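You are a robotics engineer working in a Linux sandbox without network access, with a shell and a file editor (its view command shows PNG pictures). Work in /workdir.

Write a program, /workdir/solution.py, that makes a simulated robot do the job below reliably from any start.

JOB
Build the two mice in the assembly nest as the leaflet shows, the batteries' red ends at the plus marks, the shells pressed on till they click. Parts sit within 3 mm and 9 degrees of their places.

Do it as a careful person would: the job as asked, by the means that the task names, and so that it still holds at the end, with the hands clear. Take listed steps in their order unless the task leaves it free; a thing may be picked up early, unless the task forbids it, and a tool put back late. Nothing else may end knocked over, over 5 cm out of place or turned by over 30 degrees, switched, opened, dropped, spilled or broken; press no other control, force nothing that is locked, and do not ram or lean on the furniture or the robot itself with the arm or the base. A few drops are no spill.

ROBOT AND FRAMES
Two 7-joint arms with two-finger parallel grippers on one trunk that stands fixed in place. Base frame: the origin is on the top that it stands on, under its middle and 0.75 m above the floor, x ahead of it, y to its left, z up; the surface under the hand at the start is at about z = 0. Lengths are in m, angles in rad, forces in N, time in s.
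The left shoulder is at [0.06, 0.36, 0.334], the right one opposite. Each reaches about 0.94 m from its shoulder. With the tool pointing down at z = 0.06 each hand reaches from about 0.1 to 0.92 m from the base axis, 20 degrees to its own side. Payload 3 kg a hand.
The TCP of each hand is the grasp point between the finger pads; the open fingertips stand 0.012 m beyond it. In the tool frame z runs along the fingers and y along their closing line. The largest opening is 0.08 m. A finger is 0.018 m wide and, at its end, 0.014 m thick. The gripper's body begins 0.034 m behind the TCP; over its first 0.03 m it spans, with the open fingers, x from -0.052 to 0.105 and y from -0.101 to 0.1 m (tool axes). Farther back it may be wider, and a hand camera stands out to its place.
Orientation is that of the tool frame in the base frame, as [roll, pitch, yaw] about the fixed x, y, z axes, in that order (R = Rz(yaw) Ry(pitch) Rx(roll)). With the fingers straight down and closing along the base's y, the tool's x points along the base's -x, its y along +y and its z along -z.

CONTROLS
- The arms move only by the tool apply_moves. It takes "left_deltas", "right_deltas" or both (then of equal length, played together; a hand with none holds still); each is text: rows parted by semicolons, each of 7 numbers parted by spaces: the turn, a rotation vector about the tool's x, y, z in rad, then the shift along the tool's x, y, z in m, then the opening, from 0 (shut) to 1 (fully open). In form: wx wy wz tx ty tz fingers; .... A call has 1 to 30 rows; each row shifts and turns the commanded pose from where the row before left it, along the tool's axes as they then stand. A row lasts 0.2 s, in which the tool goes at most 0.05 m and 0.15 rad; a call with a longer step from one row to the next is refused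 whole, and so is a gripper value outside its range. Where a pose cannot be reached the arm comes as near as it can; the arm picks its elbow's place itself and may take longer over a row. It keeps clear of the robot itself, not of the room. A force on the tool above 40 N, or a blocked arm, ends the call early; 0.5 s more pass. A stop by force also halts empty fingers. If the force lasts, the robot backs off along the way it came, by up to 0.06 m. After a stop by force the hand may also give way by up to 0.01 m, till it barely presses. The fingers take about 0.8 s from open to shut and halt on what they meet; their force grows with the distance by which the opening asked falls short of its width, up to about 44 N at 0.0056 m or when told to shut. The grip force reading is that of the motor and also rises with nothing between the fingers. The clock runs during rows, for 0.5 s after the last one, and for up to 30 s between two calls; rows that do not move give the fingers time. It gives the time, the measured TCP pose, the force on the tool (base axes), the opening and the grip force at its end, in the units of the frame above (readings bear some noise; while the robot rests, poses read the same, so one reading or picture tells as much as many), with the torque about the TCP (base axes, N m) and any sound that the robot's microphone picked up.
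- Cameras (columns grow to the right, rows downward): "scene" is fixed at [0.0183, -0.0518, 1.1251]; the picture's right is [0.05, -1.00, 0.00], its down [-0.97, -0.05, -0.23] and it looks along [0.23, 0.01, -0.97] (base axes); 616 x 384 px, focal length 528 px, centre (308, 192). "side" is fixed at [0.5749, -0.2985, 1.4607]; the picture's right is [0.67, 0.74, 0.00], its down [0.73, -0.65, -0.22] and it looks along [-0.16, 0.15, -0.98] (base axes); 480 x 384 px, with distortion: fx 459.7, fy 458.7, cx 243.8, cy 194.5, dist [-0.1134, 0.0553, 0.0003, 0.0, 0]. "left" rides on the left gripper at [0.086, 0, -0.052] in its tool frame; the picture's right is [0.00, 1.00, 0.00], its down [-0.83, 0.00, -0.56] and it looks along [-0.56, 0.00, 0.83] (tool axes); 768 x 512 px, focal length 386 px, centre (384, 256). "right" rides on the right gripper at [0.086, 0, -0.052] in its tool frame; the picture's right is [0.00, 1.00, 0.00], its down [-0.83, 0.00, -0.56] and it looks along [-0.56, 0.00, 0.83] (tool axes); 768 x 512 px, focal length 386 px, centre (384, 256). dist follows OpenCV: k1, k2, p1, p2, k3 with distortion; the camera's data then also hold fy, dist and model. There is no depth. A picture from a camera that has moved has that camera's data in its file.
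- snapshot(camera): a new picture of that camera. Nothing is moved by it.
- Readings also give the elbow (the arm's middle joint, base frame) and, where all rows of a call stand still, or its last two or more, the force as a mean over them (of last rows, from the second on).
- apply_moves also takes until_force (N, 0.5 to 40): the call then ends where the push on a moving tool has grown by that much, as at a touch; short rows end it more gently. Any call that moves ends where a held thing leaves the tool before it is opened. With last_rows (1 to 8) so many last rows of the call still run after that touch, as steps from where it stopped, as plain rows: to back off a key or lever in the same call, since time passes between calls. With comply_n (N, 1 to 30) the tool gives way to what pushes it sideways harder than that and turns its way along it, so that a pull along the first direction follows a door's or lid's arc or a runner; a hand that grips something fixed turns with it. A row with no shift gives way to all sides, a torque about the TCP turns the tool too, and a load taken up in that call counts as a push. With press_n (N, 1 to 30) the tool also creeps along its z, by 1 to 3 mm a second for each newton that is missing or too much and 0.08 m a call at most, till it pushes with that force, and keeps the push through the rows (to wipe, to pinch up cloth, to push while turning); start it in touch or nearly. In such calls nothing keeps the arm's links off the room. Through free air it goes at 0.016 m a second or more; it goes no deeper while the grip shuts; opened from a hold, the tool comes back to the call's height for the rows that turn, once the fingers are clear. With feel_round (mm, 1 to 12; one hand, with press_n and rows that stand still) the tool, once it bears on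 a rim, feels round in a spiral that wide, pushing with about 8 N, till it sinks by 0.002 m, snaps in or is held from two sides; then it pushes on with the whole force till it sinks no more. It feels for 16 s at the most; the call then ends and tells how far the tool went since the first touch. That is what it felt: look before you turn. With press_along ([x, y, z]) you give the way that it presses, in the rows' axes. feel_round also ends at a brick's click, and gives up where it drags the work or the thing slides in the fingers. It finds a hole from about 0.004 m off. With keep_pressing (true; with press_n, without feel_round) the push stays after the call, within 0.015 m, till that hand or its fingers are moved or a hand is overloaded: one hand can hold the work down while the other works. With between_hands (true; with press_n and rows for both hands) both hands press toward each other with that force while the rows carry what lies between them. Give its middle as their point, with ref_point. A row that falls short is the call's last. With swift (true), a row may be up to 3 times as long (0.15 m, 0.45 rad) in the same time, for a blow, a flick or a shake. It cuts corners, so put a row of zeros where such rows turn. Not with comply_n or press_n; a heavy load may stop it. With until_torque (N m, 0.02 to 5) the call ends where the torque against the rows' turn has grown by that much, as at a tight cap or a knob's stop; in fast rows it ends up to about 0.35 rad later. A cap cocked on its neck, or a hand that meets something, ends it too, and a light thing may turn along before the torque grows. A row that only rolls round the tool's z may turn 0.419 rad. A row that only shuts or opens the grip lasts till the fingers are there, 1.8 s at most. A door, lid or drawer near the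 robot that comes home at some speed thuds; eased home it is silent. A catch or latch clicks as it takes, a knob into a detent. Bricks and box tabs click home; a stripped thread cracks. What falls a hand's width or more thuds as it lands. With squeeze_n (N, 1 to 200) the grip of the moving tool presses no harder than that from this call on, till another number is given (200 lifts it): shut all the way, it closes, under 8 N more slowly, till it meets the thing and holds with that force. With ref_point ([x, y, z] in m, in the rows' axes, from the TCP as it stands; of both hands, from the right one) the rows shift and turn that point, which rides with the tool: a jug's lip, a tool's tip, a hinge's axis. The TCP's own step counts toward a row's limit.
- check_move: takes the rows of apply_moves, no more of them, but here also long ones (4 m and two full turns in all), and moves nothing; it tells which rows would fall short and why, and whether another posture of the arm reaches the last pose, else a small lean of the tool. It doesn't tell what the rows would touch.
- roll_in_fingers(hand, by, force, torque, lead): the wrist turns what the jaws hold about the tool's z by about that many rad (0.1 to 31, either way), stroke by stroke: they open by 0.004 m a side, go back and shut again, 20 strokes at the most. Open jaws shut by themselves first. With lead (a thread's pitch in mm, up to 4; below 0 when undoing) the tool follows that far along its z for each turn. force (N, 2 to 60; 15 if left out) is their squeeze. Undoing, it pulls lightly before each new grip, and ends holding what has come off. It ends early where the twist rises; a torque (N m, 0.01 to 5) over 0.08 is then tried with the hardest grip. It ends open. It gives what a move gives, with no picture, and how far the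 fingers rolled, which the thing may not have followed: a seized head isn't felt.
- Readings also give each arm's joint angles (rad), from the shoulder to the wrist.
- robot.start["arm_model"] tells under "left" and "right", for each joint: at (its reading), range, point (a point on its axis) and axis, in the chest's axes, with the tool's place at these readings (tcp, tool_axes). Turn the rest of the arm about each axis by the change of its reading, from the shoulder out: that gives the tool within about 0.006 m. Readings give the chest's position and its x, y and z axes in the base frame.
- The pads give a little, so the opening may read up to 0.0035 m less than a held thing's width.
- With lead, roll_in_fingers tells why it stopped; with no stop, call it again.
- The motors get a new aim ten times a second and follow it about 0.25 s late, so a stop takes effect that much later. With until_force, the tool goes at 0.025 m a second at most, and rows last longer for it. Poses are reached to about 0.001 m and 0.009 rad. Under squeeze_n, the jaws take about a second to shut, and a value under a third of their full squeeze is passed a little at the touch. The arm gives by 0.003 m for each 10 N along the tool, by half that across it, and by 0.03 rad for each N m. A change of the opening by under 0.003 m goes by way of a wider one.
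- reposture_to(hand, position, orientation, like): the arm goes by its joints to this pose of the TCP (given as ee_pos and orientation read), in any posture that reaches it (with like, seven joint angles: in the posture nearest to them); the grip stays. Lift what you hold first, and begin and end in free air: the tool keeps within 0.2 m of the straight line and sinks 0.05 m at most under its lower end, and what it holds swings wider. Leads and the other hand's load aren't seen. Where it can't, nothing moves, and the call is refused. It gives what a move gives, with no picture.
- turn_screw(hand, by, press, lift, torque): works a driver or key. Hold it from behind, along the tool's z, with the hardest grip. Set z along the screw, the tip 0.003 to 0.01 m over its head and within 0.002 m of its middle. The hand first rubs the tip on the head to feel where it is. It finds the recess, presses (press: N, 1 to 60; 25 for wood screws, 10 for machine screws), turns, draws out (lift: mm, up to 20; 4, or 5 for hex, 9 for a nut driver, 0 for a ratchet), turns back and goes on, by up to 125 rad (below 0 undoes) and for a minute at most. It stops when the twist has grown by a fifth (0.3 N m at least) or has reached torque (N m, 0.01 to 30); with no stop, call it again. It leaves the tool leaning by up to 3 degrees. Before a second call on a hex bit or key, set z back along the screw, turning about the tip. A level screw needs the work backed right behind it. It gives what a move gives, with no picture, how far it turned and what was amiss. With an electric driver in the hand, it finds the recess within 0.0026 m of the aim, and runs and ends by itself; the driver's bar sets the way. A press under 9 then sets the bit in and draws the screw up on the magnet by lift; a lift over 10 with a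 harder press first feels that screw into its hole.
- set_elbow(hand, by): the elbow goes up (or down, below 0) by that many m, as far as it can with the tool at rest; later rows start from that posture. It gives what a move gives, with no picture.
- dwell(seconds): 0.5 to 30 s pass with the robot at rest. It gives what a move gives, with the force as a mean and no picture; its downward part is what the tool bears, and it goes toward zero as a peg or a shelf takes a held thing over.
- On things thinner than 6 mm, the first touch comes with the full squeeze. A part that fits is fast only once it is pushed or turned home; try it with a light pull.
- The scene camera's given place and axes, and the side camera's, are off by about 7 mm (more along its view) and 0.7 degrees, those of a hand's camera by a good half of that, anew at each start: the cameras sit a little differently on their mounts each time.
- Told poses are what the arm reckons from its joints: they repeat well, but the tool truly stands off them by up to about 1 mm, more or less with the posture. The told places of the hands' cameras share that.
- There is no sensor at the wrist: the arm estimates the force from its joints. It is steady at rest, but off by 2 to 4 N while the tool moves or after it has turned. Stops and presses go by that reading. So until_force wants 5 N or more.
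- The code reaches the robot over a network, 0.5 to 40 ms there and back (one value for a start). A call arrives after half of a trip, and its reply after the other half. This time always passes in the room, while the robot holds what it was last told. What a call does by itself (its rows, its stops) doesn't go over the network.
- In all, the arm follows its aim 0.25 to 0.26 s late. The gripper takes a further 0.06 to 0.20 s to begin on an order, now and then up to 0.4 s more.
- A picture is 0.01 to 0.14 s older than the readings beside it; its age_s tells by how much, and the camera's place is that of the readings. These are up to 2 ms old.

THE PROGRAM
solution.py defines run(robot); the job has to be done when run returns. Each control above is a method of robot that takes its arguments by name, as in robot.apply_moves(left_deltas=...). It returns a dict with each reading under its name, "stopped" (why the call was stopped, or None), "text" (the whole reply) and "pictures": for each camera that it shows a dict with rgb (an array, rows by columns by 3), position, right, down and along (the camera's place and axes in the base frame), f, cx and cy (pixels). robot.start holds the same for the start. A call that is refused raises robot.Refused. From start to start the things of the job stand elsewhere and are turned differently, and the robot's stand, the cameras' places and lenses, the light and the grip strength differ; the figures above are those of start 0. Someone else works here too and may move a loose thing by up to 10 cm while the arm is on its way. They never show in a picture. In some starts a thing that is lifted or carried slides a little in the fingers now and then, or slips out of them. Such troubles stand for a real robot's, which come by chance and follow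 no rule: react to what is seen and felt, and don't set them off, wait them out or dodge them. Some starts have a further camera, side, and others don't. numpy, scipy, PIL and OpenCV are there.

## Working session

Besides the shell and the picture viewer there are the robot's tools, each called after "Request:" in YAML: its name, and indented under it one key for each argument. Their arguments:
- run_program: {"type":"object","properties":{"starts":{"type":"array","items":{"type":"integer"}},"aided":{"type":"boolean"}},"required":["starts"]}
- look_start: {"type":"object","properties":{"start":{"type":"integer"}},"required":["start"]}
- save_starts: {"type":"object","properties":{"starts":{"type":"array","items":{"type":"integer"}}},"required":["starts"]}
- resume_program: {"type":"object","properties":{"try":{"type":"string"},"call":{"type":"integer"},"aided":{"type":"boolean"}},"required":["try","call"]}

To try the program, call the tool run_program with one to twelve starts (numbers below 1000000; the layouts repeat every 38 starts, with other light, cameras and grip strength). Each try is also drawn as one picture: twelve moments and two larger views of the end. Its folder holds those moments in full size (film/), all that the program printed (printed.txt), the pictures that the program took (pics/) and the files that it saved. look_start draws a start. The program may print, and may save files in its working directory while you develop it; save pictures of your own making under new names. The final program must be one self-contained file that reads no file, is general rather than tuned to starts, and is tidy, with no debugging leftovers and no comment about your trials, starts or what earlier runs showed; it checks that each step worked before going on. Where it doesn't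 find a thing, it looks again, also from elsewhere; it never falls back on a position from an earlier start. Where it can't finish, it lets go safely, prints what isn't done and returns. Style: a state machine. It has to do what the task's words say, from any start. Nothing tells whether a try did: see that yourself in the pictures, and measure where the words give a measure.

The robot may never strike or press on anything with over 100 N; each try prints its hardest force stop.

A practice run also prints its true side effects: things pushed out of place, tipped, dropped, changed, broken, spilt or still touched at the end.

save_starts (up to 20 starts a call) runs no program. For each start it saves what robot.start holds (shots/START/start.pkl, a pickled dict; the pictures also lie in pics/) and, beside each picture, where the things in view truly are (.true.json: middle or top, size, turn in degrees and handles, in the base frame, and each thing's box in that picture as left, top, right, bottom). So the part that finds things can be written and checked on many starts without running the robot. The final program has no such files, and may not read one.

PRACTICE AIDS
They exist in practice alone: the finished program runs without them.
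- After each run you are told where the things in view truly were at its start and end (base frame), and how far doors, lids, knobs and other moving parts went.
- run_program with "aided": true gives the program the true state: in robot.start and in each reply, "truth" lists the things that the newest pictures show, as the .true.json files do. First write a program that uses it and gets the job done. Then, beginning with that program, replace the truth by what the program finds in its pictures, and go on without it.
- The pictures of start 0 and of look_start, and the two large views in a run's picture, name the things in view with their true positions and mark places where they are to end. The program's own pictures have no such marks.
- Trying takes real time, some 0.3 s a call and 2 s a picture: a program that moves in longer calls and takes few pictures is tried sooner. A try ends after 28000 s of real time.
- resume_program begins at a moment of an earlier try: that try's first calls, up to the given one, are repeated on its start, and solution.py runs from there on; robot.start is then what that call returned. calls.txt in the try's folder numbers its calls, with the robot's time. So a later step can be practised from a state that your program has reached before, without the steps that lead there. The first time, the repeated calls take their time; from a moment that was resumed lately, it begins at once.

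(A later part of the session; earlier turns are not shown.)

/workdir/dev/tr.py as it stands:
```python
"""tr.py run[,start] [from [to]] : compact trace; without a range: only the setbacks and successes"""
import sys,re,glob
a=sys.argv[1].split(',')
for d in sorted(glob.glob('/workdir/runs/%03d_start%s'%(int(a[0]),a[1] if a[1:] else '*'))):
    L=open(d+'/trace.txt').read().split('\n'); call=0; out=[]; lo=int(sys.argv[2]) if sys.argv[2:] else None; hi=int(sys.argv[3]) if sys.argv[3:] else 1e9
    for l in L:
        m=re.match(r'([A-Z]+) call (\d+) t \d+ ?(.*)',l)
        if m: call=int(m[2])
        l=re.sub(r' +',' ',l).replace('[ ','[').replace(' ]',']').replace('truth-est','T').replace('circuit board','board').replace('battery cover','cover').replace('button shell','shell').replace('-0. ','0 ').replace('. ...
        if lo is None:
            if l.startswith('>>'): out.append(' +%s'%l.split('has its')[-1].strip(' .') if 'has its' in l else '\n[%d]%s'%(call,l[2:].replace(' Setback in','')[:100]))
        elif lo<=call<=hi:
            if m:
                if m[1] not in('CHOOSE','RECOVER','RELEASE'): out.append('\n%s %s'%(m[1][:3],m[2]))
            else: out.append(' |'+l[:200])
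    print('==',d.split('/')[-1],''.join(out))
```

```bash
cd /workdir/dev; python tr.py 34,412 | cut -c1-110 | tail -14; python tr.py 34,399 | cut -c1-110 | tail -16; python tr.py 34,413 | cut -c1-110 | tail -22
```

```text
[591] EXAMINE: what seemed to be a blue shell doesn't look like one from close by
[597] EXAMINE: the blue shell seems to lie elsewhere
[599] EXAMINE: what seemed to be a blue shell doesn't look like one from close by
[603] EXAMINE: what seemed to be a blue shell doesn't look like one from close by
[609] EXAMINE: what seemed to be a blue shell doesn't look like one from close by
[613] EXAMINE: the blue shell seems to lie elsewhere
[615] EXAMINE: the blue shell isn't where it was
[623] EXAMINE: what seemed to be a blue shell doesn't look like one from close by
[629] EXAMINE: what seemed to be a blue shell doesn't look like one from close by
[646] EXAMINE: the blue shell isn't where it was
[705] EXAMINE: the blue shell seems to lie elsewhere
[712] GRASP: the fingers shut to 0.0 mm on the blue shell
[725] SHOVE: the fingers met something beside the blue shell
[729] Not built in: the blue mouse's blue shell, the white mouse's white cover, the blue mouse's blue cov
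[487] EXAMINE: the white shell seems to lie elsewhere
[489] EXAMINE: the white shell seems to lie elsewhere
[491] EXAMINE: what seemed to be a white shell doesn't look like one from close by
[495] EXAMINE: what seemed to be a white shell doesn't look like one from close by
[499] EXAMINE: what seemed to be a white shell doesn't look like one from close by
[503] EXAMINE: what seemed to be a white shell doesn't look like one from close by
[507] EXAMINE: the white shell seems to lie elsewhere
[509] EXAMINE: what seemed to be a white shell doesn't look like one from close by
[513] EXAMINE: what seemed to be a white shell doesn't look like one from close by
[517] EXAMINE: what seemed to be a white shell doesn't look like one from close by
[525] EXAMINE: the white shell isn't where it was
[531] EXAMINE: the white shell seems to lie elsewhere
[533] EXAMINE: what seemed to be a white shell doesn't look like one from close by
[537] EXAMINE: what seemed to be a white shell doesn't look like one from close by
[545] EXAMINE: the white shell isn't where it was
[547] Not built in: the white mouse's white shell, the white mouse's white cover, the blue mouse's blue c
[225] ALIGN: the board met something above its place +board +wheel
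[285] GRASP: the fingers shut to 14.3 mm on the wheel +wheel +battery +battery +receiver
[479] ALIGN: TEST drop of the receiver
[489] GRASP: the left arm was stopped: stopped (left hand): the arm was blocked (arm near the robot's bod
[504] GRASP: the receiver doesn't show where it lay
[513] EXAMINE: what seemed to be a receiver doesn't look like one from close by
[525] EXAMINE: what seemed to be a receiver doesn't look like one from close by
[531] EXAMINE: what seemed to be a receiver doesn't look like one from close by
[539] EXAMINE: what seemed to be a receiver doesn't look like one from close by
[575] EXAMINE: the receiver isn't where it was
[581] EXAMINE: the receiver isn't where it was
[588] EXAMINE: the receiver seems to lie elsewhere
[590] EXAMINE: the receiver seems to lie elsewhere
[592] EXAMINE: the receiver seems to lie elsewhere
[597] EXAMINE: the receiver seems to lie elsewhere
[599] EXAMINE: the receiver isn't where it was
[612] GRASP: the receiver doesn't show where it lay
[626] EXAMINE: the receiver seems to lie elsewhere
[628] EXAMINE: the receiver seems to lie elsewhere
[632] EXAMINE: the receiver seems to lie elsewhere
[639] EXAMINE: the receiver isn't where it was
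[641] Not built in: the white mouse's receiver, the white mouse's white shell, the blue mouse's blue shel
```

```bash
cd /workdir/dev; wc -l src/*.py; cat ../solution.py | head -5; python tr.py 34,418 440 560 | cut -c1-220 | head -90
```

```text
   202 src/a_geometry.py
   147 src/b_models.py
   244 src/c_vision.py
   139 src/d_arm.py
   121 src/e_space.py
   148 src/f_rig.py
   221 src/g_kinds.py
   340 src/h_find.py
   311 src/i_plan.py
   493 src/j_job.py
  2366 total
import sys; sys.path.insert(0,'/workdir/dev')
from trace_run import run
== 034_start418 
INS 442 | grip [0 0 0] [0 0 -0] moved 0.0 score 0.02 w 57.4 pic 87 T [3.4 -0.1 -7.3] tilt 41/37 | put None cost 1.0 [169.4 -49.4 13.9] [0.8 0.3 0.5 2.5 0 0.6 -2.7]
ALI 443 | grip [0.1 0.1 0.1] [-0.1 0 -0] moved 0.2 score 0.03 w 57.4 pic 88 T [-2.1 -3.7 -6.9] tilt 11/0
LOW 448 | lowered [-1.9 0 -7.3 0 0.1 0] F [-1.3 -0.5 -0.1] [] |>> Setback in LOWER: the blue shell came to rest +7.4 mm off its height
INS 452 | grip [0 -0.1 -0] [0.2 0 0.2] moved 0.2 score 0.02 w 57.2 pic 89 T [-2.8 -3.1 -4.2] tilt 8/0 | put None cost 0.1 [169.3 -49.4 13.9] [0.8 0.3 0.5 2.5 0 0.6 -2.7]
ALI 453 | grip [1.3 0.6 4.5] [-1.8 4.4 0.6] moved 7.7 score 0.09 w 57.2 pic 90 T [-2.6 -2.2 0.4] tilt 8/5 |>> Setback in ALIGN: the blue shell has shifted in the fingers
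INS 457 | grip [0.1 0.1 -0.1] [-0.1 0.3 0.4] moved 0.5 score 0.06 w 57.2 pic 91 T [-2.6 -2.2 0.3] tilt 8/5 | put None cost 0.2 [169.6 -49.1 19.7] [0.8 0.3 0.5 2.4 0 0.8 -2.7]
ALI 458 | grip [0.1 -0.1 0] [0 -0.5 0.1] moved 0.3 score 0.07 w 57.2 pic 92 T [-3.1 -1.7 0.2] tilt 11/0
LOW 461 | lowered [-1 -0.3 -2.1 0 0 0.2] F [-0.8 -0.6 2.6] []
EXA 467 | found blue shell 1.49 pic 93
PLA 472 | pick left grip 30 cost 0.0 total 1.7 gap 12 [179 -57.7 15.2] ['blue'] [1.3 0.2 0 2.7 0 0.3 -2.8] T [0 0.7 -0.2] tilt 0/0
GRA 472 | refit blue shell [-0.8 -0.1 -0.2 0.1 -0.2 -0.1] 0.56 pic 94 T [0.6 0.1 -0.1] tilt 0/0
INS 481 | grip [0.4 -0.1 0.2] [0.3 -0.9 -0.2] moved 0.8 score 0.52 w 55.7 pic 95 T [0.2 -0.5 0.3] tilt 0/1 | put blue cost 0.7 [377.2 -115.4 39.8] [1 0.5 0 2.2 0 0.5 -2.2]
ALI 482 | grip [-0.1 0 -0.2] [0.2 1.1 -0.2] moved 0.8 score 0.43 w 55.7 pic 96 T [0.4 0.6 -0.4] tilt 1/1 | refit blue base [0.4 0.2 -0.3 0 -0.1 -0.2] 0.15 pic 96 T [-3.5 1.3 -9.1] tilt 0/1
LOW 485 | lowered [1 1 0.9 0.3 0.3 -0.2] F [0.3 0.9 3] []
CHE 490 | refit blue base [-0.9 -0.6 0.4 0 0.1 -0] 0.16 pic 97 T [-1.6 1.9 -9.5] tilt 0/1 | refit blue shell [0.7 0.5 -2.4 3.4 -2.4 1.3] 0.49 pic 97 T [0.9 0.6 0.1] tilt 3/3
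PRE 494
CHE 502 | refit blue base [-1.2 2.1 0 0.1 -0.2 0.6] 0.44 pic 98 T [-0.4 -0.1 -9.5] tilt 0/1 | refit blue shell [4.1 -2.1 -3.7 2.2 -5.2 2.3] 0.35 pic 98 T [-0.4 -1 0] tilt 8/5
PRE 505
CHE 512 | refit blue base [-0.7 0.3 0.1 0 -0.1 0.9] 0.44 pic 99 T [-0.7 -0.4 -9.6] tilt 0/1 | refit blue shell [0.3 -2.1 -2.1 -0.3 -2.5 1.9] 0.18 pic 99 T [3.3 -2.1 -0.5] tilt 11/2 |>> Setback in CHECK: the blue shell do
EXA 515 | refit blue base [-0.3 -0.6 -0.3 -0.1 -0.1 0.1] 0.40 pic 100 T [-0.4 0.2 -9.3] tilt 0/1 | found blue shell 1.33 pic 100
PLA 518 | pick left grip 0 cost 0.0 total 2.4 gap 12 [394.2 -116.2 39.6] ['blue'] [1.4 0.5 -0.4 2.1 0 0.6 1.1] T [-0.2 0.2 0.4] tilt 11/11
GRA 518 | refit blue shell [0.4 0.5 0.7 0.4 -0.4 -0.1] 0.44 pic 101 T [-0.3 0 -0.5] tilt 11/12
INS 527 | grip [-0.2 0 0] [0.5 1.2 0.5] moved 0.9 score 0.62 w 55.7 pic 102 T [-0.7 0.5 0.2] tilt 11/11 | put blue cost 0.9 [374.4 -113.9 39.2] [1 0.5 0 2.2 0 0.5 1]
ALI 528 | grip [-0.1 0 0] [0.1 0 -0.1] moved 0.2 score 0.58 w 55.7 pic 103 T [-0.9 -0.2 -0.3] tilt 1/1 | refit blue base [-0.3 0.2 1.2 0.5 -0.4 -1.3] 0.42 pic 103 T [0.1 0.1 -10.5] tilt 0/0
LOW 531 | call 534 apply_moves stopped in row 13 (left hand): the force on the tool changed by as much as was asked; the commanded pose now lies on the row's line, as far along as the tool got snap | lowered [-1.4 -0.6 1
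CHE 536 | refit blue base [0.8 -0.3 -0.3 0.3 -0.2 0.7] 0.45 pic 104 T [0.4 0.5 -10.2] tilt 0/0 |>> The blue mouse has its blue shell.
EXA 540 | found white cover 1.61 pic 105
PLA 544 | pick left grip 0 cost 0.0 total 3.0 gap 12 [373.2 398 15.4] ['white'] [-0.4 0 0.3 3 0 0.2 -1.1] T [-1.2 0 -0.4] tilt 0/0
GRA 544 | refit white cover [0.1 -0.9 0.2 0 0 -0.1] 0.89 pic 106 T [-0.5 0.5 -0.6] tilt 0/0
INS 553 | grip [0.5 0.2 0.5] [0 -0.8 0.1] moved 1.0 score 0.93 w 56.1 pic 107 T [0.1 -0.1 0.1] tilt 0/0 | put white cost 1.9 [356.2 -5.2 40.2] [0.8 0.3 0.1 2.5 0 0.4 0.9]
ALI 554 | LET FALL cover [423.6 222.4 89.1] 0.0 |>> Setback in ALIGN: TEST drop of the white cover
SEA 557 | found white cover 1.62 pic 108
EXA 560 | found white cover 1.62 pic 109
```

```bash
cd /workdir/dev; cat src/j_job.py
```

```text
# ---------------------------------------------------------------- the job

SURVEY_VIEWS = {"left": ((0.36, 0.55, 0), (0.38, 0.3, 0), (0.33, 0.08, 0)),     # the camera's x, y and sideways tilt
                "right": ((0.33, -0.13, 0), (0.38, -0.34, 0), (0.38, -0.39, -28))}
NUDGES = np.array([(0, 0, 0), (0, 0, 0), (1.2, 0, 0), (-1.2, 0, 0)]) * MM     # where to aim, try by try, along the tool's axes
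SWEEPS = ((0.32, (0.18, 0.47), 4), (0.22, (0.12, 0.3, 0.5), 6))     # searches of the bench: distance, x of the rows, columns
SLIPS = [shift(x * MM, 0, z * MM) @ about(0.6 * TIP * UP, turn("y", swing))     # how a part may have slid between the pads
         for xs, zs, swings in (((0, -5, 5), (0, 5, 9), (0,)), ((0, -5, 5), (5,), (-12, 12)), ((0,), (7,), (-24, 24)))
         for x, z, swing in itertools.product(xs, zs, swings)]
PATIENCE = 16       # setbacks in a row before giving up


class State(Enum):
    SURVEY = auto()     # find the nest, the leaflet and the parts from high up
    CHOOSE = auto()     # decide which part comes next
    SEARCH = auto()     # look elsewhere for a part that is missing
    EXAMINE = auto()    # look closely at the part and its neighbours
    PLAN = auto()       # choose arm and grip, or something to move out of the way first
    SHOVE = auto()      # push a part out of a tight place
    GRASP = auto()
    INSPECT = auto()    # measure how the part lies in the fingers, and decide where it goes
    ALIGN = auto()      # carry it there and line it up
    LOWER = auto()      # lower it by feel, and press a shell till it clicks
    RELEASE = auto()
    PRESS = auto()      # press on a shell that hasn't clicked yet
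    CHECK = auto()      # see that it sits in its place
    RECOVER = auto()    # get clear after a setback
    FINISH = auto()
    DONE = auto()


class Job:
    def __init__(self, robot):
        self.rig = Rig(robot)
        self.space = self.rig.space
        self.bench = Bench(self.space)
        self.planner = Planner(self.space, self.bench)
        self.steps = [dict(step) for step in STEPS]     # what is still to be built
        self.arm = self.rig.arms[0]                     # the arm at work
        self.part, self.colours = None, []              # the part in hand, and the mice that may take it (none: set it aside)
        self.pick = self.put = None
        self.search_views, self.given_up = [], set()    # where to look for what is missing, and kinds that weren't found
        self.second_views = []                          # a view from the side that didn't agree with the one from above
        self.surveys = self.sweeps = self.setbacks = self.tries = self.presses = 0

    def run(self):
        state = State.SURVEY
        while state is not State.DONE:
            try:
                state = getattr(self, state.name.lower())()
            except (Setback, self.rig.robot.Refused) as trouble:
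                print(f"Setback in {state.name}: {trouble}")
                self.setbacks += 1
                state = State.RECOVER if self.setbacks < PATIENCE else State.FINISH

    # ------------------------------------------------------------ looking round

    def survey(self):
        if self.surveys == 4:
            return State.FINISH
        aside = np.array([(0, 0), (-0.05, 0.06), (0.02, 0.11), (-0.03, 0.03)][self.surveys])
        self.surveys += 1
        for arm in self.rig.arms:
            self.rig.move(arm, shift(z=max(0.38 - arm.pose[2, 3], 0)) @ arm.aim, pace=0.04, rest=0)
        views = []
        for arm in self.rig.arms:
            for *spot, tilt in SURVEY_VIEWS[arm.name]:
                cameras = [shift(*spot + aside, 0.43) @ turn("x", tilt) @ turn("z", yaw) @ turn("x", 180) for yaw in (0, 180)]
                views.append(self.view_from([arm], cameras, 0, park=bool(views)))
        self.bench.scan(views, list(self.bench.things))
        if not (self.bench.of(NEST) and self.bench.of(LEAFLET)):
            print("The nest or the leaflet isn't found; looking again.")
            return State.SURVEY
        self.space.lay_out(self.bench.nest, *self.bench.of(LEAFLET))
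        view = self.look_at(self.bench.nest.centre, 0.24)
        self.refit(self.bench.nest, view, (4, 4, 0.7, 0.2, 0.2, 0.5), (12, 4, 2))
        self.refresh(view, self.bench.nest.centre, 0.15)
        return State.CHOOSE

    def view_from(self, arms, cameras, costs, park=True):
        """A view from the handiest of these camera poses."""
        ways = [(cost + 0.3 * (arm is not self.arm), joints, pose, arm) for arm in arms
                for cost, joints, pose in self.rig.ways_to(arm, np.array(cameras) @ inverse(arm.mount), costs)[:1]]
        if not ways:
            raise Setback("no arm can look there")
        _, joints, pose, arm = min(ways, key=lambda way: way[0] + self.planner.spoilt[way[3]])
        self.use(arm, park)
        self.planner.spoilt[arm] += 1
        self.rig.swing(arm, joints, pose)
        self.planner.spoilt[arm] -= 1
        self.rig.open_up(arm)
        return self.rig.look(arm)

    def look_at(self, point, distance):
        options = list(itertools.product((1, 1.25, 1.6), range(0, 360, 30), (0, -17, -34, -46, 17)))
        cameras = [shift(*point[:2]) @ turn("z", yaw) @ turn("x", tilt) @ shift(z=distance * further) @ turn("x", 180)
                   for further, yaw, tilt in options]
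        return self.view_from(self.rig.arms, cameras, [4 * (further - 1) + abs(tilt) / 40 for further, _, tilt in options])

    def use(self, arm, park=True):
        if park:
            self.rig.park(self.space.other(arm))
        self.arm = arm

    def refit(self, thing, view, slack, reaches, also=()):
        others = scene_of(self.bench.around(thing.centre, thing.mesh.radius, thing) + list(also))
        thing.pose, thing.score = fit(thing.mesh, thing.pose, [view], others, slack, reaches)

    def refresh(self, view, point, reach, stale=()):
        """Find afresh the loose things that a view shows round a point, and any that are missing."""
        hidden = view.covered(view.fingers)
        stale = list(stale)
        for thing in self.bench.parts + self.bench.of(HOLDER):
            column, row = np.clip(view.project(thing.points), 0, np.array(hidden.shape[::-1]) - 1).astype(int).T
            if hidden[row, column].mean() < 0.1 and np.linalg.norm(thing.centre - point) < reach:
                stale.append(thing)
        found = self.bench.scan([view] + self.second_views, set(stale), (point[:2] - reach, point[:2] + reach))
        for thing in set(stale):
            if self.bench.missing()[thing.kind] and not any(coincides(thing, [other]) for other in found if other.kind is thing.kind):
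                self.miss(thing.kind, thing.centre)
        return found

    def miss(self, kind, point):
        """Note that a part is gone from where it was, so that the search begins there."""
        self.bench.upset.add(kind)
        self.search_views[:0] = [(point * (1, 1, 0), distance) for distance in (0.2, 0.3)]

    def dismiss(self, part):
        """Forget a part that seems to have been something else."""
        self.bench.things.remove(part)
        self.bench.ghosts.append(part)
        self.miss(part.kind, part.centre)
        self.setbacks -= 0.6

    def search(self):
        if not self.search_views:
            if self.sweeps == len(SWEEPS):
                self.given_up.update(self.bench.missing())
                return State.CHOOSE
            distance, rows, columns = SWEEPS[self.sweeps]
            points = [np.array([x, self.bench.nest.centre[1] + y, 0]) for x in rows for y in np.linspace(-0.42, 0.42, columns)]
            points.sort(key=lambda point: np.linalg.norm(point - self.arm.pose[:3, 3]))
            self.search_views = [(point, distance) for point in points]
            self.sweeps += 1
            self.bench.upset.update(self.bench.missing())
            self.bench.ghosts.clear()
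        point, distance = self.search_views.pop(0)
        self.refresh(self.look_at(point, distance), point, 0.85 * distance)
        return State.CHOOSE

    # ------------------------------------------------------------ deciding

    def choose(self):
        if not self.steps:
            return State.FINISH
        if set(self.bench.missing()) - self.given_up:
            return State.SEARCH
        step = self.steps[0]
        in_nest = [part for part in self.bench.parts if part.kind not in step.values() and lies_over(part, self.bench.nest)
                   and (part.kind is not WHEEL or WHEEL in self.bench.upset)]
        choices = [(part, []) for part in in_nest] or [(part, [colour for colour in step if step[colour] is part.kind])
                                                       for part in self.bench.of(*step.values())]
        if not choices:
            return State.FINISH
        picks = [self.planner.fetch(*choice) for choice in choices]
        costs = [(pick.cost + 0.5 * (pick.arm is not self.arm) if pick else 100) - 200 * lies_over(part, self.bench.nest)
                 for pick, (part, _) in zip(picks, choices)]
        best = int(np.argmin(costs))
        self.part, self.colours = choices[best]
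        self.arm = picks[best].arm if picks[best] else self.arm
        return State.EXAMINE

    def examine(self):
        expected, kind, point = self.part, self.part.kind, self.part.centre
        view = self.look_at(point, 0.19)
        for mouse in nearby(self.bench.mice.values(), point, 0):
            self.refit(mouse, view, (2, 2, 0.7, 0.3, 0.3, 1.5), (8, 4, 2))
        found = [thing for thing in self.refresh(view, point, 0.14, [expected]) if thing.kind is kind]
        self.part = min(found, key=lambda thing: np.linalg.norm(thing.centre - point), default=None)
        if not self.part:
            self.bench.ghosts.append(expected)
            raise Setback(f"the {kind.name} isn't where it was")
        if np.linalg.norm(self.part.centre - point) > 0.04:
            raise Setback(f"the {kind.name} seems to lie elsewhere")
        if self.part.score < kind.plain - 0.1 * self.sweeps:
            self.dismiss(self.part)
            raise Setback(f"what seemed to be a {kind.name} doesn't look like one from close by")
        return self.judge(self.colours) or State.PLAN

    def plan(self):
        obstacle = self.planner.burden(self.part)
        self.pick = None if obstacle else self.planner.fetch(self.part, self.colours) or self.planner.snatch(self.part)
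        if self.pick:
            return State.GRASP
        remedy = obstacle or self.planner.remedy(self.part, self.colours)
        if not remedy:
            raise Setback(f"there is no way to grip the {self.part.kind.name}")
        self.setbacks += 0.5
        if isinstance(remedy, Reach):
            self.pick = remedy
            return State.SHOVE
        self.part, self.colours = remedy, []
        return State.EXAMINE

    def shove(self):
        reach, arm, rig = self.pick, self.pick.arm, self.rig
        self.planner.spoilt[arm, round(np.arctan2(*reach.push[1::-1, 3]) / DEG) % 360] += 2
        self.touch_down(reach, 0)
        if arm.pose[2, 3] > reach.pose[2, 3] + 0.002:
            raise Setback(f"the fingers met something beside the {self.part.kind.name}")
        start = arm.aim
        rig.slide(arm, reach.push @ start, pace=0.004, until_force=10)
        way = (arm.pose - start)[:3, 3] * (1, 1, 0)
        self.part.pose = shift(*0.8 * way) @ self.part.pose
        self.bench.upset.add(self.part.kind)
        rig.slide(arm, shift(*-0.004 * unit(way)) @ arm.aim, pace=0.002, rest=0, until_force=8)
        self.lift()
        return State.EXAMINE

    def travel(self, reach):
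        self.planner.missed.append(reach)
        self.rig.swing(reach.arm, reach.joints, reach.raised)
        self.planner.missed.pop()

    def touch_down(self, reach, beyond):
        """Bring the empty fingers down by feel to a pose, or so far beyond it."""
        arm, rig = reach.arm, self.rig
        self.second_views = []
        self.lift()
        self.use(arm)
        rig.jaws(arm, reach.gap)
        self.travel(reach)
        rig.move(arm, shift(z=0.012 if beyond else 0.03) @ reach.pose, until_force=10)
        rig.slide(arm, shift(z=-beyond) @ reach.pose, pace=0.001 if beyond else 0.004, until_force=7)

    # ------------------------------------------------------------ picking up

    def grasp(self):
        part, pick, arm, rig = self.part, self.pick, self.pick.arm, self.rig
        self.use(arm)
        self.planner.spoilt[arm, pick.grip] += 2
        self.planner.spoilt[arm] += 0.5
        hover, opening = shift(z=min(0.045, pick.rise)) @ pick.pose, min(pick.grip.span + pick.gap, OPEN)
        rig.jaws(arm, OPEN if self.space.admits(fingers_at(hover, OPEN)) else opening)
        self.travel(pick)
        rig.move(arm, hover, until_force=10)
        before, aslant = part.pose, lean(part.pose) > 3 * DEG
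        view = rig.look(arm)
        self.refit(part, view, (2, 2, 1.5, 3, 3, 3) if aslant else (2, 2, 0.35, 0.4, 0.4, 3), (12, 4, 2))
        part.pose = upright(part.kind, part.pose, UP)
        score = part.score + (not part.kind.clicks and tell_tale(part.kind, view, part.pose, self.bench.around(part.centre, 0.02, part)))
        wanted = part.kind.shows * (0.7 if part.kind in self.bench.upset else 1) - 0.08 * len(self.second_views)
        if score < wanted or gap(before, part.pose)[0] > 0.006:
            if self.second_views and part.kind in self.bench.upset:
                self.dismiss(part)
            part.pose, self.second_views = before, [view]
            self.planner.spoilt[arm, pick.grip] -= 1.5
            raise Setback(f"the {part.kind.name} doesn't show where it lay")
        self.second_views = []
        pose = gripping(part, pick.grip)
        arm.opening = opening
        rig.move(arm, shift(z=0.028) @ pose, rest=4, until_force=10)
        rig.slide(arm, pose, pace=0.004, until_force=7)
        if arm.pose[2, 3] > pose[2, 3] + 0.002:
            raise Setback(f"the fingers stopped {(arm.pose[2, 3] - pose[2, 3]) / MM:.0f} mm above the {part.kind.name}")
        if pick.grip.span > pick.grip.width + MM:      # pads that stand askew first turn the part gently
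            rig.jaws(arm, 0, 4)
        rig.jaws(arm, 0, part.kind.squeeze)
        if not pick.grip.width - 0.004 < arm.width < pick.grip.span + 0.002:
            width = arm.width
            rig.jaws(arm, opening)
            if width < 0.002 and part.kind in self.bench.upset:
                self.dismiss(part)
            raise Setback(f"the fingers shut to {width / MM:.1f} mm on the {part.kind.name}")
        square = arm.width < (pick.grip.width + pick.grip.span) / 2
        nominal = pick.grip.held if square else inverse(pick.grip.tool)
        arm.grip = pose_of(step_of(inverse(arm.pose) @ part.pose @ pick.grip.tool) * (1, 0, 1, 0, 1, 0)) @ nominal
        arm.load, self.tries, self.presses = part, 0, 0
        self.bench.things.remove(part)
        self.planner.spoilt[arm, pick.grip] -= 1.5
        self.planner.spoilt[arm] -= 0.5
        if pick.push is not None:
            rig.slide(arm, pick.push @ pose, pace=0.002, until_force=10)
        rig.move(arm, shift(z=pick.rise) @ arm.aim)
        return State.INSPECT

    def measure_grip(self, view):
        """Fit the held part; gives how far it has shifted in the fingers."""
        arm, part = self.arm, self.part
        if arm.width < 0.002:
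            raise Setback(f"the {part.kind.name} has left the fingers")
        before, middle = arm.grip, shift(*part.mesh.centre)
        others, axes = scene_of(self.bench.around(apply(arm.pose @ before, part.mesh.centre), 0.15)), arm.pose[:3, :3]

        def attempt(slip, slack, reaches, doubt):
            pose, score = fit(part.mesh, arm.pose @ slip @ before, [view], others, slack, reaches, axes)
            grip = upright(part.kind, inverse(arm.pose) @ pose, -UP)
            distance, angle = gap(upright(part.kind, before, -UP) @ middle, grip @ middle)
            return score - doubt * (0.03 + part.kind.wary * (distance / 0.05 + angle / (250 * DEG))), score, grip

        fits = [attempt(shift(), (1, 0.4, 0.5, 1, 1.5, 1.2), (4, 2, 2), 0)]
        fits += [attempt(slip, (2, 0.5, 2, 2, 6, 3), (12, 4, 2), 1) for slip in SLIPS]
        _, part.score, arm.grip = max(fits, key=lambda found: found[0])
        part.pose = arm.pose @ arm.grip
        points = part.mesh.centre[None] if part.kind.round else part.mesh.points
        return np.linalg.norm(apply(arm.grip, points) - apply(before, points), axis=1).max()

    def inspect(self):
        self.measure_grip(self.rig.look(self.arm))
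        doubtful = self.part.score < 0.3 or self.tries >= len(NUDGES)
        self.put = self.planner.destination(replace(self.pick, joints=self.arm.joints), [] if doubtful else self.colours)
        if not self.put:
            raise Setback(f"there is no way to put the {self.part.kind.name} down")
        return State.ALIGN

    # ------------------------------------------------------------ putting down

    def goal(self):
        """The tool's pose that brings the held part to its place."""
        return self.put.target @ inverse(self.arm.grip)

    def align(self):
        arm, put, rig = self.arm, self.put, self.rig
        self.travel(put)
        if not rig.slide(arm, shift(z=self.part.kind.hover) @ self.goal(), until_force=10):
            self.tries += 2
            raise Setback(f"the {self.part.kind.name} met something above its place")
        view = rig.look(arm)
        if self.measure_grip(view) > 0.003:
            raise Setback(f"the {self.part.kind.name} has shifted in the fingers")
        if put.host:
            self.refit(put.host, view, (1.5, 1.5, 0.6, 0.3, 0.3, 1), (8, 4, 2), [self.part])
        return State.LOWER

    def lower(self):
        arm, put, kind, rig = self.arm, self.put, self.part.kind, self.rig
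        goal = shift(z=put.drop) @ self.goal()
        aim = goal @ shift(*NUDGES[self.tries % len(NUDGES)])
        self.tries += 1
        rig.sounds.clear()
        near = 0.01 - put.drop / 2
        if rig.slide(arm, shift(z=kind.hover - put.drop) @ aim, shift(z=near) @ aim, pace=0.005, until_force=8):
            aim = shift(*0.7 * (arm.aim - arm.pose)[:2, 3]) @ aim
            rig.slide(arm, shift(z=near) @ aim, shift(z=-0.005 + put.drop / 3) @ aim, pace=0.001, rest=0, until_force=6)
        clicks = kind.clicks and put.colour

        def height():
            return arm.pose[2, 3] - goal[2, 3]

        if clicks and height() < 0.0045 and not self.heard_click():
            rig.slide(arm, shift(z=-0.015) @ arm.pose, pace=0.001, rest=0, until_force=22)
        elif not clicks and height() > 0.0015:
            rig.slide(arm, shift(z=-height() - 0.004) @ arm.pose, pace=0.001, rest=0, until_force=9)
        if arm.width < 0.002:
            raise Setback(f"the {kind.name} has left the fingers")
        low, high = (-0.0037 - put.drop, 0.002) if put.host and not clicks else (-np.inf, 0.0045)
        if not low < height() < high and self.tries < 2 * len(NUDGES) and not self.heard_click():
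            raise Setback(f"the {kind.name} came to rest {height() / MM:+.1f} mm off its height")
        return State.RELEASE

    def heard_click(self):
        return self.part.kind.clicks and any(word in str(self.rig.sounds) for word in ("snap", "click"))

    def let_go(self, gap):
        arm = self.arm
        push = arm.pose[2, 3] - arm.aim[2, 3]
        if push > 0.002:
            self.rig.slide(arm, shift(z=push - MM) @ arm.aim, pace=0.005)
        self.part.pose = arm.pose @ arm.grip
        self.bench.things.append(self.part)
        arm.load = None
        self.rig.jaws(arm, arm.width + gap)

    def release(self):
        arm, put, part = self.arm, self.put, self.part
        self.let_go(put.gap)
        part.pose = put.target
        self.rig.move(arm, shift(z=0.01) @ arm.aim, pace=0.004, rest=0)
        if put.colour:
            return State.CHECK
        if lean(part.pose) > 3 * DEG:
            self.bench.upset.add(part.kind)
        self.planner.spoilt[part.kind] += 3
        self.setbacks += 0.5
        self.lift()
        return State.CHOOSE

    def press(self):
        arm, rig = self.put.arm, self.rig
        self.presses += 1
        rig.sounds.clear()
        self.touch_down(self.put, 0.008)
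        for force in (20, 30):
            if not self.heard_click():
                rig.slide(arm, shift(z=-0.02) @ arm.pose, pace=0.001, rest=0, until_force=force)
        rig.move(arm, shift(z=0.005) @ arm.pose, rest=0)
        return State.CHECK

    def check(self):
        arm, put, part = self.arm, self.put, self.part
        self.rig.move(arm, shift(z=0.025) @ arm.aim)
        self.rig.open_up(arm)
        view = self.rig.look(arm)
        self.refit(put.host, view, (1.5, 1.5, 0.6, 0.3, 0.3, 1), (8, 4, 2))
        part.pose = put.target
        if not self.heard_click():
            self.refit(part, view, (2, 2, 1.5, 2, 2, 3), (10, 4, 2))
        shows = self.heard_click() or part.score > 0.3 or part.score + likeness(view, part.mesh, part.pose) > 0.7
        state = shows and self.judge([put.colour])
        if not state:
            self.bench.upset.add(part.kind)
            raise Setback(f"the {part.kind.name} doesn't seem to sit in its place")
        self.lift()
        return state

    def judge(self, colours):
        """What follows if the part lies at its place in one of these mice: the next part, or pressing it home."""
        part, middle = self.part, shift(*self.part.mesh.centre)
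        for colour, twin in itertools.product(colours, part.kind.twins):
            host = self.bench.mice.get(colour, self.bench.nest)
            distance, angle = gap(host.pose @ part.kind.seat @ twin @ middle, upright(part.kind, part.pose, UP) @ middle)
            if part.kind.clicks and not self.heard_click():
                self.put = self.planner.pressing(part, colour) if distance < 0.006 and angle < 9 * DEG and self.presses < 2 else None
                return self.put and State.PRESS
            if distance < 0.0025 and angle < 6 * DEG:
                self.count_in(colour)
                return State.CHOOSE
        return None

    def count_in(self, colour):
        part, bench = self.part, self.bench
        bench.things.remove(part)
        bench.built.append(part)
        if colour in bench.mice:
            bench.mice[colour].mesh = bench.mice[colour].mesh.joined(part.mesh, part.kind.seat)
        else:
            bench.mice[colour] = replace(part)
        del self.steps[0][colour]
        self.steps = [step for step in self.steps if step]
        self.planner.spoilt.clear()
        self.planner.missed.clear()
        self.rig.sounds.clear()
        self.search_views, self.setbacks, self.sweeps, self.presses = [], 0, 0, 0
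        print(f"The {colour} mouse has its {part.kind.name}.")

    # ------------------------------------------------------------ setbacks and the end

    def lift(self):
        """Rise straight up till the fingers and their load are above all that lies on the bench."""
        arm = self.arm
        lowest = min(arm.pose[2, 3] - TIP, apply(arm.pose @ arm.grip, arm.load.mesh.points)[:, 2].min() if arm.load else np.inf)
        if lowest < CARRY - 0.003:
            self.rig.move(arm, shift(z=CARRY - lowest + arm.pose[2, 3] - arm.aim[2, 3]) @ arm.aim)

    def recover(self):
        arm = self.arm
        if arm.load and arm.width < 0.002:
            self.miss(arm.load.kind, (arm.before + arm.pose)[:3, 3] / 2)
            self.bench.ghosts.clear()
            self.planner.missed.clear()
            arm.load = None
            arm.opening = arm.width
        self.lift()
        if arm.load:
            return State.INSPECT
        return State.CHOOSE if self.bench.of(NEST) and self.bench.of(LEAFLET) else State.SURVEY

    def finish(self):
        arm = self.arm
        try:
            if arm.load:
                self.lift()
                self.put = self.planner.standing(self.pick, arm.load, arm.grip)
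                if self.put:
                    self.rig.swing(arm, self.put.joints, self.put.raised)
        except (Setback, self.rig.robot.Refused) as trouble:
            print(f"Setback while putting the {self.part.kind.name} away: {trouble}")
        try:
            if arm.load:
                self.rig.slide(arm, shift(z=TIP - arm.pose[2, 3]) @ arm.pose, pace=0.004, until_force=6)
                self.let_go(0.008)
            self.lift()
            self.rig.park(arm)
            self.rig.park(self.space.other(arm))
        except (Setback, self.rig.robot.Refused) as trouble:
            print(f"Setback while withdrawing: {trouble}")
        undone = [f"the {colour} mouse's {kind.name}" for step in self.steps for colour, kind in step.items()]
        print("Not built in: " + ", ".join(undone) if undone else "Both mice are built.")
        return State.DONE


def run(robot):
    Job(robot).run()
```

```bash
cd /workdir/dev; python tr.py 34,418 640 800 | cut -c1-330 | head -50; grep -v '^\s*$' ../runs/034_start418/printed.txt | grep -E "Setback|has its|Not built|Both" | cut -c1-120 | uniq -c | tail -40
```

```text
== 034_start418 
INS 648 | grip [0.3 0 -0.5] [-0.2 0.3 -0.1] moved 0.7 score 0.31 w 56.3 pic 124 T [0.1 0 0.9] tilt 163/162 | put None cost 5.6 [332.4 159.8 36.9] [0.4 1 1.1 2.1 -2.1 1.8 -0.7]
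ALI 649 | grip [0 -0.1 0.1] [0.4 -0.4 0] moved 0.4 score 0.54 w 56.3 pic 125 T [0 0.5 -0.1] tilt 54/54
LOW 655 | lowered [-0.2 -0.3 0 0 0.3 0.2] F [-0.1 -0.3 1.5] []
EXA 660 | found blue cover 1.68 pic 126
PLA 666 | pick right grip 30 cost 0.0 total 2.2 gap 12 [347.7 160.7 15.3] ['blue'] [1.1 0.5 0 2.1 0 0.6 1.1] T [0.3 0.3 -0.3] tilt 0/0
GRA 666 | refit blue cover [0 0.3 -0.2 0 -0.1 0.5] 0.54 pic 127 T [0.3 0.5 -0.1] tilt 0/0
INS 677 | grip [0 -0.3 0.1] [-0.3 0.2 0.2] moved 0.4 score 0.62 w 56.1 pic 128 T [0.1 -0.2 0.7] tilt 0/0 | put blue cost 1.8 [354.3 -114.9 40.5] [0.7 0.1 0 2.8 0 0.3 -2.5]
ALI 678 | grip [0 0 -0] [-0.1 -0.1 0.1] moved 0.1 score 0.51 w 56.1 pic 129 T [0.7 0 -0] tilt 1/0 | refit blue base [-0.6 0.3 -1.1 0 0.3 -0.4] 0.32 pic 129 T [0.9 0.2 -9.7] tilt 0/0
LOW 683 | lowered [1 -0.9 -0.3 0.1 0.3 -0.3] F [-0.3 -0.2 4.3] []
CHE 688 | refit blue base [0.1 0.3 -0.1 0 -0.1 -1] 0.36 pic 130 T [0.8 -0.1 -9.6] tilt 0/0 | refit blue cover [-0.4 -0.2 0.3 -0.3 1.7 1] 0.76 pic 130 T [1.4 0.4 0.8] tilt 0/2
PRE 692
CHE 702 | refit blue base [-0.5 -0.6 -0.2 0 0.1 -0.3] 0.43 pic 131 T [1.3 0.4 -9.4] tilt 0/0 | refit blue cover [-0.2 0.8 0.6 -0.6 1.6 2.7] 0.70 pic 131 T [0.7 0.6 0.8] tilt 1/2
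PRE 705
CHE 713 | refit blue base [0.4 0.3 0.6 0.1 -0.4 0.8] 0.44 pic 132 T [1 0.2 -10] tilt 0/0 | refit blue cover [-0.1 1 0.4 0.7 -1 2.7] 0.36 pic 132 T [1 -0.2 1.7] tilt 1/1 |>> Setback in CHECK: the blue cover doesn't seem to sit in its place
EXA 716 | refit blue base [1 -0.5 -0.8 -0.1 0.2 0.2] 0.40 pic 133 T [0 0.6 -9.2] tilt 0/0 | found blue cover 1.22 pic 133
PLA 719 | pick left grip 152 cost 3.6 total 4.0 gap 12 [337.1 -114.7 22.5] ['blue'] [1 0.4 0 2.2 0 0.6 1] T [-0.1 -0.3 20.5] tilt 1/179
GRA 719 | refit blue cover [-0.1 0.1 -2.7 -1 5 0.5] 0.34 pic 134 T [-1.5 -0.1 20] tilt 1/176
INS 728 | grip [-0.1 0 -0.2] [0.2 -0.8 -0.1] moved 0.6 score 0.09 w 55.9 pic 135 T [-1.3 -0.3 19.5] tilt 0/175 | put None cost 1.0 [361.1 158 36] [0.2 0.1 0.4 2.7 -0.1 0.7 -3.3]
ALI 729 | grip [0.1 0.7 0.9] [1.1 12.9 1.3] moved 8.2 score 0.19 w 55.9 pic 136 T [4.6 -2.6 19.9] tilt 10/177 |>> Setback in ALIGN: the blue cover has shifted in the fingers
INS 735 | grip [0 0 -0] [0 -0.1 0.1] moved 0.1 score 0.20 w 55.9 pic 137 T [3.8 -3.6 19.6] tilt 10/177 | put None cost 0.4 [365.5 154.7 35.7] [0.5 0.2 0.1 2.5 -0.1 1 -3.2]
ALI 736 | grip [3.6 -0.2 0.4] [-0.1 21.8 -0.9] moved 14.8 score 0.34 w 55.9 pic 138 T [5.1 -4.2 20.3] tilt 23/174 |>> Setback in ALIGN: the blue cover has shifted in the fingers
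INS 742 | grip [0 -0.1 -0] [0.1 -0.4 -0.2] moved 0.3 score 0.37 w 55.9 pic 139 T [5 -3.7 20.9] tilt 23/174 | put None cost 1.6 [197.4 -77.2 33.5] [0.6 0.8 0.6 1.8 0 1.6 0.4]
ALI 743 | grip [-0.1 0 0] [0.2 -0.1 -0.1] moved 0.2 score 0.25 w 55.7 pic 140 T [14 -13.9 8.3] tilt 61/90
LOW 749 | lowered [-3.3 -0.4 1.8 0.2 -0.2 0] F [0.4 1.5 3.2] []
EXA 754 | found blue cover 1.55 pic 141
PLA 759 | pick left grip 67 cost 2.4 total 18.1 gap 12 [203.3 -83.7 26.2] ['blue'] [0.6 0.7 0.6 1.9 0 1.4 0.4] T [-0.3 0.7 0.8] tilt 90/89
GRA 759 | refit blue cover [-0.3 0.3 0 0.1 -0.3 -0.2] 0.73 pic 142 T [-0.5 0.4 0.5] tilt 90/89
INS 766 | grip [0.7 -0.1 -0.1] [-0.1 1.1 -0.3] moved 1.4 score 0.51 w 55.9 pic 143 T [-0.1 -0.3 -0.2] tilt 90/90 | put None cost 0.6 [176.1 -56.3 22.3] [0.7 0.3 0.5 2.4 0 0.8 -2.7]
ALI 767 | grip [-0.1 0 -0.1] [0 -0.2 0.1] moved 0.2 score 0.58 w 55.9 pic 144 T [0.4 0.6 0.1] tilt 25/25
LOW 772 | lowered [-0.2 -0.1 -0.4 0.1 -0.1 -0.1] F [-2.2 0.7 1.6] []
EXA 777 | found blue cover 1.67 pic 145
PLA 782 | pick left grip 0 cost 0.0 total 2.2 gap 12 [179 -59.3 15.3] ['blue'] [1.3 0.2 0 2.7 0 0.3 -2.6] T [0 0.3 -0.3] tilt 0/0
GRA 782 | refit blue cover [1.1 -0.1 -0.2 0 0 -0.1] 0.55 pic 146 T [0.7 -0.5 -0.1] tilt 0/0
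INS 791 | grip [1.1 0 0.2] [-0.1 -0.9 -0.2] moved 1.4 score 0.65 w 56.1 pic 147 T [-0.1 0.2 -0.1] tilt 0/1 | put blue cost 2.2 [355.4 -114.8 38.6] [1 0.4 0 2.2 0 0.5 1]
ALI 792 | grip [0 0 0] [0 -0.2 0] moved 0.1 score 0.40 w 56.1 pic 148 T [0.3 -0.2 0.1] tilt 0/0 | refit blue base [0.2 0.3 0.7 0 0.1 0.2] 0.39 pic 148 T [-0.3 0.3 -9.9] tilt 0/0
LOW 797 | lowered [-0.7 -1.5 -0.6 0.1 0.1 -0] F [2.1 0.4 3.2] []
      1 [30] Setback in GRASP: the circuit board doesn't show where it lay
      1 [307] Setback in ALIGN: TEST drop of the battery
      1 [426] Setback in ALIGN: TEST drop of the blue button shell
      1 [451] Setback in LOWER: the blue button shell came to rest +7.4 mm off its height
      1 [456] Setback in ALIGN: the blue button shell has shifted in the fingers
      1 [1141] Setback in CHECK: the blue battery cover doesn't seem to sit in its place
      1 [1143] Not built in: the blue mouse's blue battery cover | real 4206s wait 2913s
```

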